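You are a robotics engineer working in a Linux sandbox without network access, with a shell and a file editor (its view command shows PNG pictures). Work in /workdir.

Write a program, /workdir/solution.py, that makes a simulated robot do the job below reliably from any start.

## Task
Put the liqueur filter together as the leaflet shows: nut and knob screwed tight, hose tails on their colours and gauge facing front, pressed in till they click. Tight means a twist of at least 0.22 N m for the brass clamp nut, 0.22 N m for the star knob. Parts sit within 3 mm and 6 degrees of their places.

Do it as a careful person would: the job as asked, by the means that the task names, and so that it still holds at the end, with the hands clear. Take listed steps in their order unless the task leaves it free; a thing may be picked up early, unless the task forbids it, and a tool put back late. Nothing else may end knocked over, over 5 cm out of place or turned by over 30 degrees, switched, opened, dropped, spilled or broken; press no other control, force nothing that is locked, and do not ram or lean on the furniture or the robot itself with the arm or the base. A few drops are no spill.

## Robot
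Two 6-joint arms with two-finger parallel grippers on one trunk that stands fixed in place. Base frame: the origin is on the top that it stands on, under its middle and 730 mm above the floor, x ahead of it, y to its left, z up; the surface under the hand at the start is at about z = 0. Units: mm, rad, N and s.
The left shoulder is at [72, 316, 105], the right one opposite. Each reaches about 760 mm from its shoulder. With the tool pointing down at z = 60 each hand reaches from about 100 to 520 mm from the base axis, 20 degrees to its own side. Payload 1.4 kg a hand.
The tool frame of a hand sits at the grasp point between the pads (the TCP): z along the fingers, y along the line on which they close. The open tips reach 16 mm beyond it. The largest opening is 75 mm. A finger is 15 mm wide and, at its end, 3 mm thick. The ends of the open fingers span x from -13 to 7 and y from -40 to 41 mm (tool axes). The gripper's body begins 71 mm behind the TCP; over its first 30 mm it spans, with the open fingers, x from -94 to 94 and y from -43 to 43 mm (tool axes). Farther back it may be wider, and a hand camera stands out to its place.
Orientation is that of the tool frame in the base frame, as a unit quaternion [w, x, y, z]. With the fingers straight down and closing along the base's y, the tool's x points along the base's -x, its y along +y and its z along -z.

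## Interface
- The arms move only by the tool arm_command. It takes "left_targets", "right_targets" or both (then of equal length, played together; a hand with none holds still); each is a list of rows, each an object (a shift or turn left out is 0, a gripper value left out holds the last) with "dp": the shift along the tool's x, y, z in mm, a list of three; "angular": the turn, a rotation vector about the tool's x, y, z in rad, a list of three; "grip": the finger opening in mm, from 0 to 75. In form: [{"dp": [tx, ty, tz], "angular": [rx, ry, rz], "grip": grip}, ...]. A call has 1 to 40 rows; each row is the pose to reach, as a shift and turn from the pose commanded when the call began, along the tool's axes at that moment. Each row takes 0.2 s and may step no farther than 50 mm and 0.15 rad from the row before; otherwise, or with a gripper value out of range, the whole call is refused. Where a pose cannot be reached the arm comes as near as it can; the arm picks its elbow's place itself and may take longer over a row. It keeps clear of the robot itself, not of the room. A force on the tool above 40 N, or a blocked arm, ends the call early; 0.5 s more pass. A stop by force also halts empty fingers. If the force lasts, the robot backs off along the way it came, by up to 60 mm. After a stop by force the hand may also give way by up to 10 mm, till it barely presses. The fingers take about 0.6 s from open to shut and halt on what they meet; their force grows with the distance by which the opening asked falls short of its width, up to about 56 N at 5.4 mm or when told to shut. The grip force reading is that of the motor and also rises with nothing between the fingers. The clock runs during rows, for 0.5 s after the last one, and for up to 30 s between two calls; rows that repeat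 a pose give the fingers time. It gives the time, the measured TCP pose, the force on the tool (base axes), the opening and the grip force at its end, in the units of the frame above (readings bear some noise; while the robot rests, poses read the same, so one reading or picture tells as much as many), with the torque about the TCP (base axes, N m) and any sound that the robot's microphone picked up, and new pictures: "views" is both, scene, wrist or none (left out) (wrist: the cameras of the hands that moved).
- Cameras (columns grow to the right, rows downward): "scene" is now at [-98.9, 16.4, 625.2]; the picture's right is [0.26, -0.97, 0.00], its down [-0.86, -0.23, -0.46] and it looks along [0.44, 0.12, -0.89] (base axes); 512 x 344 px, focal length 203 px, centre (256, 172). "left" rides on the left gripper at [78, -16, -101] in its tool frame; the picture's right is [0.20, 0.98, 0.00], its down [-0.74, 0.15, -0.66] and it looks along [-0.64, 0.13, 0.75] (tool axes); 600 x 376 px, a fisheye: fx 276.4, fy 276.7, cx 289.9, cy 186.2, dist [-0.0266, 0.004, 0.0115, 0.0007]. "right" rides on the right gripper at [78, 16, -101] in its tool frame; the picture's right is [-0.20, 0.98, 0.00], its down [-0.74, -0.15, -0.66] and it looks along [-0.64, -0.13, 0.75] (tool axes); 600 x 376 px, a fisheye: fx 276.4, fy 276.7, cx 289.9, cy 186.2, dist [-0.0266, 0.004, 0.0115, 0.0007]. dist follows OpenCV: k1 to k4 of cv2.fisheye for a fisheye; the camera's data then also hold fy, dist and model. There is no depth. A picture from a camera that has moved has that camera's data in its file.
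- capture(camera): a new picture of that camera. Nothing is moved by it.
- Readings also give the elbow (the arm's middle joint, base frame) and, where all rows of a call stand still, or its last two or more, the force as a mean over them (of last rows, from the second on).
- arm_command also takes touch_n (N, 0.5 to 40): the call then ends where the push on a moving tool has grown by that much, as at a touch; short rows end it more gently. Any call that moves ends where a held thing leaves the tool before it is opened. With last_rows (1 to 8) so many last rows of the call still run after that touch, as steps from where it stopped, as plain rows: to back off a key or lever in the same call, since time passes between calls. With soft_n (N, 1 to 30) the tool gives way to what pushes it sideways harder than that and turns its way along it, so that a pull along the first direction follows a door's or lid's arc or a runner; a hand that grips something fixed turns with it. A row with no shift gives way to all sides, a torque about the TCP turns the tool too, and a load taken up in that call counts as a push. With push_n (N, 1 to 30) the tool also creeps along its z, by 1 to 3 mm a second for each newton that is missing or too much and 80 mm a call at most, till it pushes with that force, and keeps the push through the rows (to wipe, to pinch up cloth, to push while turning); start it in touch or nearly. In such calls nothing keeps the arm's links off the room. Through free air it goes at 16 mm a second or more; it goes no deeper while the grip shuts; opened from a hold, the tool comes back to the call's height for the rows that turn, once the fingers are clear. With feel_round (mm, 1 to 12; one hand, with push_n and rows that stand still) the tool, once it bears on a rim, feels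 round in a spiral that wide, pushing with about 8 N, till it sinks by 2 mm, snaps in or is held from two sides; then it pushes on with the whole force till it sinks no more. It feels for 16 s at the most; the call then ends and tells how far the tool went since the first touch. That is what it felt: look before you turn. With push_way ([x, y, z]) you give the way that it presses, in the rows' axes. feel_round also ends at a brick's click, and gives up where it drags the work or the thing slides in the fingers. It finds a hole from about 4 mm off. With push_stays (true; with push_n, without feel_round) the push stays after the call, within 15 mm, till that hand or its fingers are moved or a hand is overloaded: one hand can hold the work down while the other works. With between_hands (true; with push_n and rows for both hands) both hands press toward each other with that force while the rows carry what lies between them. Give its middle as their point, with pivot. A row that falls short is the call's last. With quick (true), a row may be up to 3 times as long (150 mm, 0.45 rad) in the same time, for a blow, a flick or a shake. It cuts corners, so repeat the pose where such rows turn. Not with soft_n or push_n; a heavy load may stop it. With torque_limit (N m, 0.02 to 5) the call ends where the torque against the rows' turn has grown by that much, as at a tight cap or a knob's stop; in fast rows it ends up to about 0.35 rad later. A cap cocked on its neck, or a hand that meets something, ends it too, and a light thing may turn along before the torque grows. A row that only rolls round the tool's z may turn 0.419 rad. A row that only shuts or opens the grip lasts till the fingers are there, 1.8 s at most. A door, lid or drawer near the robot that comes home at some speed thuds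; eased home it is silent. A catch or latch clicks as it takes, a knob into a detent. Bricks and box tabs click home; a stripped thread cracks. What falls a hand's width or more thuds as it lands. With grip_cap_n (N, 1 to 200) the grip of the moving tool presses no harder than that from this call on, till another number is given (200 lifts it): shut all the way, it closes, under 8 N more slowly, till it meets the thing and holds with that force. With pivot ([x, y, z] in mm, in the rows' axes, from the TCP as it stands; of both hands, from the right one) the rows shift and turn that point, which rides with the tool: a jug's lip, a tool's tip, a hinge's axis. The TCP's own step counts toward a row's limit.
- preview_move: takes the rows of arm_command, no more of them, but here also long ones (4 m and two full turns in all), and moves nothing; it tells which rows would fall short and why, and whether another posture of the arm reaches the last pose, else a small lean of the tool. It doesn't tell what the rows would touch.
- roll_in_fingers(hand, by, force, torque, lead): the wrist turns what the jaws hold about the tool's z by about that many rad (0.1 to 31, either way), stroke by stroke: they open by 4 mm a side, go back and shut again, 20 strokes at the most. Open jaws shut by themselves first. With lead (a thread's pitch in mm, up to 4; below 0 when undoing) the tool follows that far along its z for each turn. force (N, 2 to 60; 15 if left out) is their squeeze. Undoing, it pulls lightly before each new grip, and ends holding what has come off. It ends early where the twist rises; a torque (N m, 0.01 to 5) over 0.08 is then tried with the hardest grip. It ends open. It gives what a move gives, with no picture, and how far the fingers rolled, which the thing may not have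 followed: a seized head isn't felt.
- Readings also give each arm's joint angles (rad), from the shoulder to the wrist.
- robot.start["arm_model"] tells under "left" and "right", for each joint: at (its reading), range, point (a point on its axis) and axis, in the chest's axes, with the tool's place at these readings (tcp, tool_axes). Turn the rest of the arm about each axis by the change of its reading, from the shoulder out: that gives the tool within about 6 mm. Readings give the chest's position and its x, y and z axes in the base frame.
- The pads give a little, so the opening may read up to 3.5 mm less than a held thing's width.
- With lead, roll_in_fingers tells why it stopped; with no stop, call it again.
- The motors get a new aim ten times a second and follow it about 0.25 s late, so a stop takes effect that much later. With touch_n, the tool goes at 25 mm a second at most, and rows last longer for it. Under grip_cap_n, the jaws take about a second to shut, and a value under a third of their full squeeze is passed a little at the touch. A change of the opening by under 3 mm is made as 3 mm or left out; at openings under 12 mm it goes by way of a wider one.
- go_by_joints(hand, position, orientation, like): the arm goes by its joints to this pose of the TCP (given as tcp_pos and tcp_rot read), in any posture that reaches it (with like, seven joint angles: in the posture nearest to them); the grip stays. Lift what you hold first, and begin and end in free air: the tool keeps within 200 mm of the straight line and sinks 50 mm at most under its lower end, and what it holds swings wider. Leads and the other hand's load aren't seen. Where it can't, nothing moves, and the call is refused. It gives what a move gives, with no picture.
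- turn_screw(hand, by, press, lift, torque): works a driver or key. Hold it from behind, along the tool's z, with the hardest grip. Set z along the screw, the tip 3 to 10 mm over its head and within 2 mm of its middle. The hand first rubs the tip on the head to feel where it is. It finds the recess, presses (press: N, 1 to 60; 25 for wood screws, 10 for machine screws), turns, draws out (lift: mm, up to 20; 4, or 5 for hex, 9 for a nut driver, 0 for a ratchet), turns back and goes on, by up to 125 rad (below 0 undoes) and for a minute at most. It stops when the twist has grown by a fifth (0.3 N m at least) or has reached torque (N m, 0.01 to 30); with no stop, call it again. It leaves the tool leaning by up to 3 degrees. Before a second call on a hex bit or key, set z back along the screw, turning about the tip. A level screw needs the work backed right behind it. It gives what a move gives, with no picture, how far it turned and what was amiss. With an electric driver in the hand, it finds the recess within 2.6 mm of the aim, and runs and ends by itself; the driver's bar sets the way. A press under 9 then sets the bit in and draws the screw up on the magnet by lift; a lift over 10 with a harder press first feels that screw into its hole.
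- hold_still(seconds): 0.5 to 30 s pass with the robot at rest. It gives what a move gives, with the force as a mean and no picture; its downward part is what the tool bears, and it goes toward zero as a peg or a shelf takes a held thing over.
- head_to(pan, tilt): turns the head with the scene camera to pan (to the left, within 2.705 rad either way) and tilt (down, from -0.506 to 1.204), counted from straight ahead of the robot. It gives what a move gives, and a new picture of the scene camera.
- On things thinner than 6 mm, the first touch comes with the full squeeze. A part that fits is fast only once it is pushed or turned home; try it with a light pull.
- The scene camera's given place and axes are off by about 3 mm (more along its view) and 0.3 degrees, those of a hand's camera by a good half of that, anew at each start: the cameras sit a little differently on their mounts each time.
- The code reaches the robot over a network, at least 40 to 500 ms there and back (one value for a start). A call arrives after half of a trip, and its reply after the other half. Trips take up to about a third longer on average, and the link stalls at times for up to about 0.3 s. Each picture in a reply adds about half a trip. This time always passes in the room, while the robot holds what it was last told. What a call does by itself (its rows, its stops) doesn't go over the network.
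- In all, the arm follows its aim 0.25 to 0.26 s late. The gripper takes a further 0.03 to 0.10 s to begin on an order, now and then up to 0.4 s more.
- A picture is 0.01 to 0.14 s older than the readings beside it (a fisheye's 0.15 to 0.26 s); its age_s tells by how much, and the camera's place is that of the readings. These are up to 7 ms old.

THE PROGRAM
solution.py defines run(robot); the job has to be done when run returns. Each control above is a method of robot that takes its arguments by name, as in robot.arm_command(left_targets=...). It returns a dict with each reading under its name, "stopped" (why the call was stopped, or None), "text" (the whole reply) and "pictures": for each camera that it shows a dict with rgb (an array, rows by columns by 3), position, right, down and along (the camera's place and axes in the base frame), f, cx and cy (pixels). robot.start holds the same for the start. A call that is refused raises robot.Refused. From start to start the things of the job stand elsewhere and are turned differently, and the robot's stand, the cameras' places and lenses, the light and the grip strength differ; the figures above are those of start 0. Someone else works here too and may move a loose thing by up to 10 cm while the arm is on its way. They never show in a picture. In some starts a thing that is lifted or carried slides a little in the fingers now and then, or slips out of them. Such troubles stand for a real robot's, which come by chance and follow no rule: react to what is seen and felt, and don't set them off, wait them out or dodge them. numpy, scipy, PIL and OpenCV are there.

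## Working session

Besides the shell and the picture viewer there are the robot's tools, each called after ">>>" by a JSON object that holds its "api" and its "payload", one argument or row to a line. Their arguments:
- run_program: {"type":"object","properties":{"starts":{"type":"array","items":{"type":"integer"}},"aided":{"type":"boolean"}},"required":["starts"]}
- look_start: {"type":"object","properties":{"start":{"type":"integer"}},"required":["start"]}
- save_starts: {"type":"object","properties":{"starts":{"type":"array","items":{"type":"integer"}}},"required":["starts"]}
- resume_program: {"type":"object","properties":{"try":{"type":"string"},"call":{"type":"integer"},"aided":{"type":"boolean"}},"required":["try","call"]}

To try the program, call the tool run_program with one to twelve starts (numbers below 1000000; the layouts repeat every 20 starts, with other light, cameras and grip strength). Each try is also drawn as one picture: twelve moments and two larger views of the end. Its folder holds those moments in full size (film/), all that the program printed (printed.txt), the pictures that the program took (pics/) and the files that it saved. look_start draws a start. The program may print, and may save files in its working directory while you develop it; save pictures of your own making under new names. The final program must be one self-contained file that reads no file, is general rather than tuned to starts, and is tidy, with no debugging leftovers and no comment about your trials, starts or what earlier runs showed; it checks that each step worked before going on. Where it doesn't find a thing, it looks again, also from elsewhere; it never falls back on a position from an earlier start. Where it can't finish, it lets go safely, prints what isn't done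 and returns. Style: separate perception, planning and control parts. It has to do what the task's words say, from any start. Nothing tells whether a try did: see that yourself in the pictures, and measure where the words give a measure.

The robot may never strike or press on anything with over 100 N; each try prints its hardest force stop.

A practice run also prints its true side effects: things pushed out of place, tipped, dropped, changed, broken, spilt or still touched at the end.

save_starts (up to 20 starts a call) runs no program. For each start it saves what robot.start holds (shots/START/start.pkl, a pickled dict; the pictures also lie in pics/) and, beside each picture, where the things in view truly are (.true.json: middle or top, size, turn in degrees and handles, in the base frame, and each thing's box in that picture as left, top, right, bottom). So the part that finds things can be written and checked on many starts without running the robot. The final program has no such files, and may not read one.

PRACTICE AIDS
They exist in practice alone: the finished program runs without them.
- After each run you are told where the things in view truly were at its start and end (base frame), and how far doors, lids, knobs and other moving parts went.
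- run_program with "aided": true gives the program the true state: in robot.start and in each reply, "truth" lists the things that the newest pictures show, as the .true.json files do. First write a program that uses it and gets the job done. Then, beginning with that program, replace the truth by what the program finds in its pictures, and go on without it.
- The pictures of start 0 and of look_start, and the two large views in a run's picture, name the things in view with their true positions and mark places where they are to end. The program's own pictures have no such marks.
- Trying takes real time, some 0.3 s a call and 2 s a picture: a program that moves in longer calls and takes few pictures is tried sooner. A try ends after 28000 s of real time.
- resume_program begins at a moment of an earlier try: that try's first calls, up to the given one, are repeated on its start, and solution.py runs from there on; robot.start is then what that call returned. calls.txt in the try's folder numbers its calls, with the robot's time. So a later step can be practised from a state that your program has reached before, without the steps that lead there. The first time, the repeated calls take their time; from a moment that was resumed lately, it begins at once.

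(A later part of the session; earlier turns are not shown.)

```bash
cd /workdir && cat src/c_vision.py
```

```text
from b_models import *
# ======================================================================================
# Perception
# ======================================================================================


CELL, SPOT_HEIGHT = 4, 20
TABLE_X, TABLE_Y, TABLE_REACH = (-100, 540), (-760, 680), 500


@lru_cache(maxsize=None)
def table_grid(z, cell):
    x, y = np.mgrid[TABLE_X[0]:TABLE_X[1]:cell, TABLE_Y[0]:TABLE_Y[1]:cell]
    return np.stack([x, y, np.full(x.shape, z)], -1).astype(float)


def camera_pose(picture):
    axes = np.c_[picture["right"], picture["down"], picture["along"]]
    return Pose(picture["position"], Rotation.from_matrix(axes).as_matrix())


def spread(across, height, tilt, yaw):
    """How far a pose may be off, in mm and degrees."""
    return np.r_[across, across, height, np.radians([tilt, tilt, yaw])]


@dataclass
class Sighting:
    """A fitted pose, the share of its edge points that were met, their share in sight and their number."""

    pose: Pose
    support: float = 0.0
    share: float = 0.0
    count: int = 0
    covariance: np.ndarray = None
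    score: float = 0.0

    @property
    def evidence(self):
        return self.count * (self.support - 0.3)


class View:
    """A picture, the place of its camera and the known things that may hide others in it.

    A hand camera's view also has the tool's pose, and the arm with its joint angles as they read.
    """

    FISHEYE_RADIUS = 292

    def __init__(self, picture, pose, blockers=(), tool=None, arm=None, angles=None):
        self.picture, self.rgb, self.pose = picture, picture["rgb"], pose
        self.blockers, self.tool, self.arm, self.angles = list(blockers), tool, arm, angles
        self.focal = vec(picture["f"], picture.get("fy", picture["f"]))
        self.centre = vec(picture["cx"], picture["cy"])
        self.lens, self.seen_cells = picture.get("dist"), {}

    def _stretch(self, angle):
        return np.polyval([*self.lens[::-1], 1], angle ** 2)

    def project(self, points):
        c = (points - self.pose.p) @ self.pose.R
        if self.lens is None:
            return c[..., :2] / np.maximum(c[..., 2:], 1e-3) * self.focal + self.centre
        radius = np.hypot(c[..., 0], c[..., 1]) + 1e-9
        angle = np.minimum(np.arctan2(radius, c[..., 2]), 1.6)
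        return c[..., :2] * (angle * self._stretch(angle) / radius)[..., None] * self.focal + self.centre

    def rays(self, pixels):
        xy = (pixels - self.centre) / self.focal
        depth = np.ones(xy.shape[:-1])
        if self.lens is not None:
            angle = radius = np.linalg.norm(xy, axis=-1) + 1e-9
            for _ in range(5):
                angle = radius / self._stretch(angle)
            depth = radius / np.tan(angle)
        return unit(np.concatenate([xy, depth[..., None]], axis=-1)) @ self.pose.R.T

    def framed(self, pixels):
        inside = (pixels > 3).all(-1) & (pixels < vec(*self.rgb.shape[1::-1]) - 4).all(-1)
        if self.lens is not None:
            inside &= np.linalg.norm(pixels - self.centre, axis=-1) < self.FISHEYE_RADIUS
        return inside

    def free_range(self, rays, grow=1.5):
        """How far rays go before they meet one of the blockers."""
        ranges = np.full(len(rays), 1e5)
        for shape, at in self.blockers:
            middle, radius = at(shape.ball[0]) - self.pose.p, shape.ball[1] + grow
            near = middle @ middle - np.maximum(rays @ middle, 0) ** 2 < radius ** 2
            if near.any():
                ranges[near] = np.minimum(ranges[near], shape.entry(at.inv(self.pose.p), rays[near] @ at.R, grow))
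        return ranges

    def shows(self, points):
        shown = self.framed(self.project(points))
        rays = points[shown] - self.pose.p
        shown[shown] = self.free_range(unit(rays)) > np.linalg.norm(rays, axis=1)
        return shown

    def at_height(self, ray, z):
        return self.pose.p + ray * (z - self.pose.p[2]) / min(ray[2], -1e-3)

    @cached_property
    def colours(self):
        """For each named colour how much every pixel has it, with the grey table as the white point."""
        rgb = cv2.GaussianBlur(self.rgb, (0, 0), 0.6).astype(np.float32)
        points = table_grid(0, 16).reshape(-1, 3)
        points = points[(points[:, 0] > 60) & (points[:, 0] < 450) & (np.abs(points[:, 1]) < 480)]
        columns, rows = self.project(points[self.shows(points)]).round().astype(int).T
        samples = rgb[rows, columns] if len(rows) > 120 else rgb[8:150:6, 80:-80:6].reshape(-1, 3)
        greys = samples[(samples.min(1) > 0.72 * samples.max(1)) & (samples.max(1) > 70)]
        grey = np.median(greys, axis=0) if len(greys) > 20 else np.full(3, 160, np.float32)
        grey = np.clip(grey, 0.9 * grey.mean(), 1.1 * grey.mean())
        hue, strength, value = cv2.split(cv2.cvtColor(rgb / grey, cv2.COLOR_RGB2HSV))

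        def over(x, level, width):
            return np.clip((x - level) / width + 0.5, 0, 1)

        def hued(middle, half, least):
            near = 1 - over(np.abs(wrap(hue - middle)), half, 5)
            return near * over(strength, least, 0.12) * over(value, 0.15, 0.1)

        pale = 1 - over(strength, 0.22, 0.1)
        white = min(1.13, 235 / float(grey.max()))
        return {"red": hued(3, 17, 0.48), "teal": hued(178, 24, 0.28), "blue": hued(222, 16, 0.42),
                "gold": hued(40, 13, 0.58), "yellow": hued(53, 10, 0.5), "green": hued(108, 30, 0.35),
                "wood": hued(33, 9, 0.24) * (1 - over(strength, 0.6, 0.1)),
                "white": pale * over(value, white, 0.16), "light": pale * over(value, 0.62, 0.15),
                "dark": (1 - over(strength, 0.38, 0.1)) * (1 - over(value, 0.6, 0.16))}

    def from_above(self, image, z, cell):
        """An image laid out on the table's grid as if all of it were at height z."""
        pixels = self.project(table_grid(z, cell)).astype(np.float32)
        return cv2.remap(image, pixels[..., 0], pixels[..., 1], cv2.INTER_LINEAR)

    def sees(self, z=SPOT_HEIGHT):
        """Which cells of the table's grid are in sight at a height."""
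        if z not in self.seen_cells:
            points = table_grid(z, CELL)
            shown = np.linalg.norm(points - self.pose.p, axis=-1) < (1100 if self.lens is None else 520)
            shown[shown] = self.shows(points[shown])
            self.seen_cells[z] = shown.astype(np.float32)
        return self.seen_cells[z]

    def agreement(self, kind, pose):
        """How well the picture has a part's colours inside its outline, and lacks them around it.

        No part is green, so green close by tells of a print, like that on the tea towel.
        """
        pixels = self.project(pose(kind.shape.hull))
        low, high = pixels.min(0) - 5, pixels.max(0) + 5
        pixels = low + np.mgrid[0:1:22j, 0:1:22j].reshape(2, -1).T * (high - low)
        pixels = pixels[self.framed(pixels)].round()
        if len(pixels) < 20:
            return 0.0
        rays, (columns, rows) = self.rays(pixels), pixels.astype(int).T
        solids = kind.shape.solids
        ranges = np.array([s.entry(pose.inv(self.pose.p), rays @ pose.R) for s in solids])
        met, first = np.isfinite(ranges.min(0)), ranges.argmin(0)
        clear = self.free_range(rays) > np.where(met, ranges.min(0), norm(pose.p - self.pose.p))
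        scores, weights = [], []
        for i, solid in enumerate(solids):
            own = met & clear & (first == i)
            if solid.colour and own.any():
                scores.append(self.colours[solid.colour][rows[own], columns[own]].mean())
                weights.append(min(own.sum(), 25))
        around = ~met & clear
        if not scores:
            return 0.0
        spill = self.colours[kind.colours[0]][rows[around], columns[around]].mean() if around.any() else 0
        printed = self.colours["green"][rows, columns].mean()
        return float(np.average(scores, weights=weights) - 0.5 * spill - 3 * printed)

    @cached_property
    def gradients(self):
        smooth = cv2.GaussianBlur(self.rgb.astype(np.float32), (0, 0), 0.7)
        return cv2.Sobel(smooth, -1, 1, 0, scale=1 / 8), cv2.Sobel(smooth, -1, 0, 1, scale=1 / 8)

    def visible_edges(self, shape, pose):
        """The shape's edge points that are in sight, their tangents, and what share of it they are."""
        eye = pose.inv(self.pose.p)
        points, tangents = shape.edges(eye)
        if shape.solids:
            facing = shape.entry(eye, unit(points - eye), -0.25) > np.linalg.norm(points - eye, axis=1) - 1.2
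            points, tangents = points[facing], tangents[facing]
        shown = self.shows(pose(points))
        return points[shown], tangents[shown], shown.sum() / max(len(shown), 1)

    def outline(self, pose, points, tangents):
        pixels = self.project(pose(points))
        along = unit(self.project(pose(points + 0.3 * tangents)) - pixels)
        return pixels, np.c_[-along[:, 1], along[:, 0]]

    def contrast(self, pixels, normals):
        """The strength of edges across the given normals, for a row of pixels per normal."""
        pixels = pixels.astype(np.float32)
        gx, gy = (cv2.remap(g, pixels[..., 0], pixels[..., 1], cv2.INTER_LINEAR) for g in self.gradients)
        nx, ny = normals.astype(np.float32).T[:, :, None, None]
        across, along = gx * nx + gy * ny, gy * nx - gx * ny
        return np.maximum(np.linalg.norm(across, axis=-1) - 0.7 * np.linalg.norm(along, axis=-1), 0)

    def slide(self, shape, pose, reach, step=2, most=160):
        """Moves a pose across the picture to where its edges fit best. Gives the score and the pose."""
        points, tangents, _ = self.visible_edges(shape, pose)
        if len(points) < 8:
            return 0.0, pose
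        some = slice(None, None, len(points) // most + 1)
        pixels, normals = self.outline(pose, points[some], tangents[some])
        shifts = np.mgrid[-reach:reach + 1:step, -reach:reach + 1:step].reshape(2, -1).T
        strength = self.contrast(pixels[:, None] + shifts, normals)
        scores = (strength / (strength + 6)).mean(0)
        middle = pixels.mean(0)
        start, end = self.rays(middle), self.rays(middle + shifts[scores.argmax()])
        distance = norm(pose(points).mean(0) - self.pose.p)
        if reach > 12:
            return scores.max(), pose.turned(swing(start, end), self.pose.p)
        return scores.max(), pose.shifted((end - start) * distance)

    def match(self, pose, points, tangents, span):
        """For each edge point the likeliest edge in the picture within a span, with a weight."""
        pixels, normals = self.outline(pose, points, tangents)
        offsets = np.arange(-span - 0.5, span + 0.6, 0.5)
        strength = self.contrast(pixels[:, None] + offsets[:, None] * normals[:, None], normals)
        strength = cv2.GaussianBlur(strength, (3, 1), 0)
        inner = strength[:, 1:-1]
        peaks = (inner >= strength[:, :-2]) & (inner > strength[:, 2:])
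        scores = peaks * inner / (inner + 10) * np.exp(-0.5 * (offsets[1:-1] / (0.6 * span)) ** 2)
        best, rows = scores.argmax(1) + 1, np.arange(len(points))
        a, b, c = (strength[rows, best + i] for i in (-1, 0, 1))
        offset = offsets[best] + 0.25 * np.clip((a - c) / np.minimum(a - 2 * b + c, -1e-6), -1, 1)
        return pixels + offset[:, None] * normals, normals, (scores.max(1) > 0) * b * b / (b * b + 12)

    def fit(self, shape, pose, sigma, spans=(5, 4, 3, 2, 2), prior=None):
        """Fits a pose to the picture's edges, searching fewer pixels around them in each round."""
        prior, nudges = prior or pose, vec(0.1, 0.1, 0.1, 1e-3, 1e-3, 1e-3)
        for span in spans:
            points, tangents, share = self.visible_edges(shape, pose)
            if len(points) < 8:
                return Sighting(pose)
            targets, normals, weights = self.match(pose, points, tangents, span)

            def misses(trial):
                return ((self.project(trial(points)) - targets) * normals).sum(1)

            errors = misses(pose)
            slopes = np.stack([misses(pose.stepped(n)) - errors for n in np.diag(nudges)], 1) / nudges
            step, off = np.zeros(6), pose.minus(prior)
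            for _ in range(5):
                trust = 2 * weights / (1 + ((errors + slopes @ step) / (0.25 * span)) ** 2)
                covariance = np.linalg.inv(slopes.T @ (slopes * trust[:, None]) + np.diag(sigma ** -2))
                step = -covariance @ (slopes.T @ (trust * errors) + off / sigma ** 2)
            pose = pose.stepped(step)
        return Sighting(pose, float((weights * (np.abs(misses(pose)) < 1)).mean()), share, len(points), covariance)

    def seek(self, shape, pose, sigma, reach=30, rolls=(0,)):
        """Fits a pose that may be far off because the camera's place is uncertain."""
        sight = unit(pose.p - self.pose.p)
        trials = [self.slide(shape, pose.turned(spin(sight, roll), self.pose.p), reach) for roll in rolls]
        return self.fit(shape, max(trials, key=lambda trial: trial[0])[1], sigma, (7, 6, 5, 4, 3, 2, 2))


def offsets_around(radius, cell):
    half = int(radius / cell) + 1
    x, y = np.mgrid[-half:half + 1, -half:half + 1] * float(cell)
    return np.hypot(x, y), np.arctan2(y, x)


def peaks(scores, points, apart, least, near, reach, most):
    """The grid points of the highest local maxima, optionally only those near a place."""
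    tops = (scores >= cv2.dilate(scores, np.ones((apart, apart), np.uint8))) & (scores > least)
    if near is not None:
        tops &= np.linalg.norm((points - near)[..., :2], axis=-1) < reach
    return points[tops][np.argsort(-scores[tops])[:most]]


def colour_spots(view, colour, radii, z, near, reach, most):
    """Sight rays to the spots at a height that have a colour between two radii and lack it around them."""
    seen = view.sees(z)
    image = view.from_above(view.colours[colour], z, CELL) * seen
    distance, _ = offsets_around(radii[1] + 20, CELL)

    def mean(inner, outer):
        kernel = ((distance >= inner) & (distance <= outer)).astype(np.float32)
        kernel /= kernel.sum()
        return cv2.filter2D(image, -1, kernel) / np.maximum(cv2.filter2D(seen, -1, kernel), 0.6)

    scores = cv2.GaussianBlur(mean(*radii) - 0.8 * mean(radii[1] + 8, radii[1] + 20), (0, 0), 0.7)
    points = peaks(scores, table_grid(z, CELL), 7, 0.22, near, reach, most)
    return unit(points - view.pose.p)


def neck_spots(view, near, reach, most=6):
    """Sight rays to where the circles of the clear bowl's neck and shoulder may be."""
    scores = 0
    for z, radii, weight in ((110, (5.8, 13.3), 1.0), (90, (37,), 0.7)):
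        image = view.from_above(view.rgb.astype(np.float32), z, 2)
        gx, gy = cv2.Sobel(image, -1, 0, 1, scale=1 / 8), cv2.Sobel(image, -1, 1, 0, scale=1 / 8)
        energy = (gx * gx + gy * gy).sum(-1) + 30
        doubled = ((gx * gx - gy * gy).sum(-1) / energy, 2 * (gx * gy).sum(-1) / energy)
        for radius in radii:
            distance, angle = offsets_around(radius + 3, 2)
< truncated lines 303-305 >
... / ring.sum())
    points = table_grid(110, 2)
    scores *= view.framed(view.project(points)) & (np.linalg.norm(points - view.pose.p, axis=-1) < 420)
    points = peaks(scores, points, 11, 0.6, near, reach, 3 * most)
    return unit(points[view.shows(points)][:most] - view.pose.p)


def judge(view, kind, sighting):
    """Scores a sighting; zero if the edges or the colours do not bear it out."""
    colour = view.agreement(kind, sighting.pose) if kind.colours else 0.8
    good = sighting.support >= kind.support and colour >= 0.55 and sighting.share >= 0.4
    sighting.score = good * (sighting.support + colour) / 2 * (0.8 + 0.2 * sighting.share)
    return sighting


def facing(views, kind, pose):
    """The pose or, for the gauge, its half turn: whichever has the dial where the pictures show it."""
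    flipped = pose @ Pose(R=spin(UP, 180))
    lead = sum(view.agreement(kind, flipped) - view.agreement(kind, pose) for view in views if kind is GAUGE)
    return flipped if lead > 0.15 else pose


def plausibility(kind, pose):
    """Less than one for a part that would hang in the air on its side."""
    return 1.0 if pose.tilt < 20 else float(np.interp(pose(kind.shape.hull)[:, 2].min(), (11, 17), (1, 0.8)))


def refit(view, kind, pose, sigma, reach=6):
    """Fits a part that should be close to a given pose."""
    _, start = view.slide(kind.shape, pose, reach, 1 if reach < 8 else 2)
    seen = view.fit(kind.shape, start, sigma, (4, 3, 3, 2, 2), pose)
    seen.pose = facing([view], kind, seen.pose)
    return judge(view, kind, seen)


def like(part, pose):
    """The pose, for a round part without the turn about its axis that nobody can see."""
    return Pose(pose.p, swing(part.pose.axis, pose.axis) @ part.pose.R) if part.kind.round else pose


def squared(kind, pose):
    """The pose, for a round part that is not upright turned about its axis so that its y is level."""
    if not kind.round or not 5 < pose.tilt < 175:
        return pose
    across = unit(cross(UP, pose.axis))
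    return Pose(pose.p, np.c_[cross(across, pose.axis), across, pose.axis])


def track(view, part, pose, reach=10, may_lean=True):
    """Fits a part that stands or lies near a pose. It counts as upright unless a lean fits clearly better."""
    kind = part.kind
    seen = refit(view, kind, pose, spread(5, 3, 7, 10), reach)
    if seen.pose.tilt < (14 if may_lean else 25):
        erect = seen.pose.turned(swing(seen.pose.axis, UP), seen.pose(kind.shape.ball[0]))
        standing = refit(view, kind, erect, spread(5, 3, 0.2, 10), 3)
        seen = standing if seen.pose.tilt < 7 or standing.support > seen.support - (0.07 if may_lean else 0.25) else seen
    seen.pose = like(part, seen.pose)
    seen.score *= plausibility(kind, seen.pose)
    return seen


def track_load(view, load):
    """Fits the part in the hand. It counts as unmoved unless a slide fits clearly better."""
    expected = view.tool @ load.pose
    tilt = 1.2 if load.kind in FITTINGS else 0.5
    seen = refit(view, load.kind, expected, spread(2.5, 2.5, tilt, 0.8), 5)
    if seen.support < 0.72:
        pivoted = [expected.turned(spin(view.tool.R[:, 1], angle), view.tool(PAD_POINT)) for angle in range(-42, 43, 6)]
        slid = sorted((view.slide(load.kind.shape, pose, 20) for pose in pivoted), key=lambda trial: -trial[0])
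        fits = [refit(view, load.kind, pose, spread(3, 3, 4, 4), 2) for _, pose in slid[:3]]
        better = [fit for fit in fits if fit.support > seen.support + 0.12 and fit.evidence > 1.1 * seen.evidence]
        seen = max([seen] + better, key=lambda fit: fit.evidence)
    return seen


def find_parts(view, kind, things, near=None, reach=130, on_deck=False):
    """The parts of a kind that a picture shows apart from the known things, the surest first."""
    most, z, rests = kind.count + 6, SPOT_HEIGHT if kind.colours else 110, kind.rests
    if on_deck:
        z, rests = DECK + 15, [rest.shifted(UP * (DECK - rest(kind.shape.hull)[:, 2].min())) for rest in rests]
    if near is not None and kind.colours:
        near = view.at_height(unit(near - view.pose.p), z)
    rays = [ray for colour in kind.colours for ray in colour_spots(view, colour, kind.radii, z, near, reach, most)]
    found = []
    for ray in rays if kind.colours else neck_spots(view, near, reach):
        spot = view.at_height(ray, z)
        if spot[0] > TABLE_REACH or any(shape.distance(at.inv(spot[None]))[0] < 2 for shape, at in things):
            continue
        guesses = []
        for rest in rests:
            middle = rest(UP * kind.middle)
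            guesses.append(rest.shifted(view.at_height(ray, middle[2]) - middle))
        if kind.colours:
            matches = np.array([view.agreement(kind, guess) for guess in guesses])
            guesses = [guesses[i] for i in np.argsort(-matches)[:18] if matches[i] > 0.3]
        scale = view.focal[0] / norm(view.at_height(ray, min(z, DECK)) - view.pose.p)
        slid = sorted((view.slide(kind.shape, guess, int(2 + 3 * scale), 1 + int(scale)) for guess in guesses),
                      key=lambda trial: -trial[0])
        sigma = spread(8, 4, 6 if len(kind.rests) < 5 else 12, 12)
        spans = (5, 4, 3, 3, 2, 2) if scale > 1 else (3, 2, 2, 2)
        fits = [judge(view, kind, view.fit(kind.shape, pose, sigma, spans)) for _, pose in slid[:4]]
        for fit in fits:
            fit.score *= plausibility(kind, fit.pose)
        found += sorted(fits, key=lambda fit: -fit.score)[:2 if kind is GAUGE else 1]
    found = [fit for fit in found if fit.score > 0 and not overlaps(kind, fit.pose, things)]
    return sorted(found, key=lambda fit: -fit.score)


def overlaps(kind, pose, things):
    """Whether a part at a pose would take up the room of a known thing."""
    points = pose(kind.shape.skin)
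    middle, radius = pose(kind.shape.ball[0]), kind.shape.ball[1]
    for shape, at in things:
        if norm(at(shape.ball[0]) - middle) < shape.ball[1] + radius:
            if (shape.distance(at.inv(points)) < 1).mean() > 0.2 or norm(flat(at(shape.ball[0]) - middle)) < 18:
                return True
    return False


def guesses_on_base(views, kind, things, base):
    """Poses in which a part may have come to rest on the base."""
    fits = [fit for view in views if kind.colours for fit in find_parts(view, kind, things, base(UP * DECK), 110, True)]
    if kind in FITTINGS:
        seats = [base @ Pose(port + UP * 4, spin(UP, yaw)) for port in PORTS.values()
                 for yaw in range(0, 1 if kind.round else 180, 20)]
        fits += [track(view, Part(kind, seat), seat) for view in views for seat in seats if not overlaps(kind, seat, things)]
    return [fit for fit in fits if fit.score]


def inventory(views, kind, things, count, base=None, doubts=()):
    """Up to so many parts of a kind that several views bear out and that are none of the known things.

    Only if the base is given are they looked for on it too. Places in doubt count for less.
    """
    proposals = [fit for view in views for fit in find_parts(view, kind, things)]
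    proposals += guesses_on_base(views, kind, things, base) if base else []
    tried, rated = [], []
    for pose in (fit.pose for fit in sorted(proposals, key=lambda fit: -fit.score)):
        middle = pose(kind.shape.ball[0])
        if any(norm(middle - p) < 12 and between(pose.axis, axis) < 25 for p, axis in tried):
            continue
        tried.append((middle, pose.axis))
        votes = []
        for view in views:
            scale = view.focal[0] / norm(middle - view.pose.p)
            share = view.shows(pose(kind.shape.hull[::5])).mean()
            if scale > 0.5 and share > 0.6:
                votes.append((track(view, Part(kind, pose), pose, 7), (scale * share) ** 2))
        total = sum(weight for _, weight in votes)
        rating = sum(fit.score * weight for fit, weight in votes) / (total + 0.25)
        rating *= 0.7 ** sum(norm(middle - place) < 15 for place in doubts)
        note("rate", kind.name, middle, round(pose.tilt), rating, len(votes))
        if rating > 0.3:
            rated.append((rating, max(votes, key=lambda vote: vote[0].score * vote[1] ** 0.3)[0].pose))
    parts = []
    for _, pose in sorted(rated, key=lambda option: -option[0]):
        if len(parts) < count and not overlaps(kind, pose, [(kind.shape, part.pose) for part in parts]):
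            parts.append(Part(kind, squared(kind, facing(views, kind, pose))))
    return parts


def find_boards(views, parts):
    """The shapes and poses of the two wooden boards, on which most of the parts lie."""
    seen = sum(view.sees() for view in views)
    wood = sum(view.from_above(view.colours["wood"], BOARD_TOP, CELL) * view.sees() for view in views)
    wood, points = wood / np.maximum(seen, 1), table_grid(0, CELL)
    distance, angle = offsets_around(215, CELL)
    options = []
    for shape in (DISC_BOARD, BOWL_BOARD):
        half_x, half_y, _ = shape.hull.max(0)
        scores, yaws = [], np.arange(-20, 21, 2)
        for yaw in np.radians(yaws):
            out = np.maximum(distance * np.abs(np.cos(angle - yaw)) - half_x, distance * np.abs(np.sin(angle - yaw)) - half_y)
            inside, outside = (out < 0) & (out > -20), (out > 0) & (out < 20)
            scores.append(cv2.filter2D(wood, -1, inside / inside.sum() - outside / outside.sum()))
        fields = np.dstack([points, yaws[np.argmax(scores, 0)], np.max(scores, 0)])
        options.append([(found[4] + 0.04 * sum(norm(flat(part.middle - found[:3])) < 150 for part in parts),
                         shape, Pose(found[:3], spin(UP, found[3])))
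                        for found in peaks(fields[..., 4], fields, 25, 0.15, None, 0, 6)])
    pairs = [pair for pair in product(*options) if norm(pair[0][2].p - pair[1][2].p) > 240]
    note("boards", [[(round(float(o[0]), 2), *o[2].p[:2].astype(int).tolist()) for o in own[:3]] for own in options])
    return [board[1:] for board in max(pairs, key=lambda pair: pair[0][0] + pair[1][0], default=())]


def find_base(view, shape, last=None):
    """The level base that best fits a picture: where it was last, or at a pair of a bluish and a yellowish ring."""
    light = np.log(view.rgb.astype(np.float32) + 20)
    blueness = view.from_above(light[..., 2] - light[..., :2].mean(-1), DECK, 3)
    distance, _ = offsets_around(24, 3)
    ring, around = (distance > 6) & (distance < 14), (distance > 18) & (distance < 24)
    rings = cv2.filter2D(blueness, -1, ring / ring.sum() - around / around.sum())
    points = table_grid(DECK, 3)
    rings *= view.framed(view.project(points))
    span = PORTS["yellow tail"] - PORTS["blue tail"]
    trials = []
    for blue in peaks(rings, points, 7, 0.03, None, 0, 80):
        for yellow in peaks(-rings, points, 7, 0.03, blue, norm(span) + 12, 30):
            if norm(yellow - blue) > norm(span) - 12:
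                R = spin(UP, heading(yellow - blue))
                trials.append(view.slide(BASE, Pose((blue + yellow) / 2 - R @ (PORTS["blue tail"] + span / 2), R), 1, 1))
    trials.sort(key=lambda trial: -trial[0])
    starts = [pose for _, pose in trials[:5]] + ([view.slide(shape, last, 3, 1)[1]] if last else [])
    fits = [view.fit(shape, Pose(flat(pose.p), pose.R), spread(10, 0.2, 0.1, 8), (4, 3, 2, 2)) for pose in starts]
    best = max(fits, key=lambda fit: fit.support, default=None)
    return best if best and best.support > 0.55 else None


def camera_mount(hand, given, views):
    """The camera's true place on the gripper, from the outline of the open fingers."""
    fingers = Shape().add(hand_shape(hand, 75).points, hand_shape(hand, 75).tangents)
    steps = []
    for view in views:
        bare = View(view.picture, given)
        _, start = bare.slide(fingers, Pose(), 8, 1)
        steps.append(bare.fit(fingers, start, spread(5, 5, 0.15, 0.15), prior=Pose()).pose.minus(Pose()))
    return Pose().stepped(np.median(steps, axis=0)).inv @ given


def landmarks(views):
    """For each disc, pad or seal that several views show, its sight rays in those views' tool frames."""
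    groups = []
    for view, kind in product(views, (DISC, PAD, SEAL)):
        for fit in find_parts(view, kind, []):
            middle = fit.pose(kind.shape.ball[0])
            group = next((rays for other, place, rays in groups if other is kind and norm(place - middle) < 30), None)
            if group is None:
                groups.append((kind, middle, []))
                group = groups[-1][2]
            if fit.share > 0.8 and fit.score > 0.7:
                group.append((view, unit(middle - view.pose.p) @ view.tool.R))
    return [rays for _, _, rays in groups if len(rays) > 1]


def ray_misses(eyes, rays):
    """The angles by which rays pass the point that is nearest to them all."""
    across = np.eye(3) - rays[:, :, None] * rays[:, None]
    sights = np.linalg.solve(across.sum(0), np.einsum("ijk,ik->j", across, eyes)) - eyes
    return np.cross(rays, unit(sights))


def arm_errors(arms, sightings, base, marks=()):
    """Each arm's joint offsets and shift with which all sightings of the base and of landmarks agree.

    The wrist joints may be off by several degrees, but in front of the shoulder the tool's
    position reads nearly right, which ties the shift to the offsets.
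    """
    weights = []
    for view, seen in sightings:
        lever = np.eye(6)
        lever[:3, 3:] = np.cross(np.eye(3), seen.pose.p - view.tool.p).T
        covariance = 6 * seen.covariance + lever @ np.diag(spread(0.9, 1.1, 0.22, 0.22) ** 2) @ lever.T
        weights.append(np.linalg.inv(np.linalg.cholesky(covariance)))
    homes = [Pose(arm.model.foot + vec(336, 0, 122), DOWN) for arm in arms]
    postures = [arm.model.solve(home) for arm, home in zip(arms, homes)]
    views = {view for view, _ in sightings} | {view for mark in marks for view, _ in mark}
    sigma = np.r_[4, 4, 0.35, np.tile([0.005, 0.006, 0.007, 0.05, 0.05, 0.05, 2, 2, 2], len(arms))]

    def unpack(x):
        errors = {}
        for arm, home, q, own in zip(arms, homes, postures, x[3:].reshape(-1, 9)):
            errors[arm] = own[:6], own[6:] + home.p - arm.model.pose(q + own[:6] * [0, 0, 0, 1, 1, 1]).p
        return errors, Pose(base.p + vec(x[0], x[1], 0), spin(UP, x[2]) @ base.R)

    def misfit(x):
        errors, standing = unpack(x)
        tools = {view: view.arm.model.pose(view.angles + errors[view.arm][0]).shifted(errors[view.arm][1]) for view in views}
        misses = [weight @ (tools[view] @ view.tool.inv @ seen.pose).minus(standing)
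                  for (view, seen), weight in zip(sightings, weights)]
        for mark in marks:
            eyes, rays = zip(*((tools[view](view.arm.mount.p), tools[view].R @ ray) for view, ray in mark))
            misses += list(ray_misses(np.array(eyes), np.array(rays)) / 0.005)
        return np.concatenate([x / sigma] + [miss / (1 + miss @ miss / 16) ** 0.35 for miss in misses])

    return unpack(least_squares(misfit, np.zeros(len(sigma)), x_scale=sigma).x)
```

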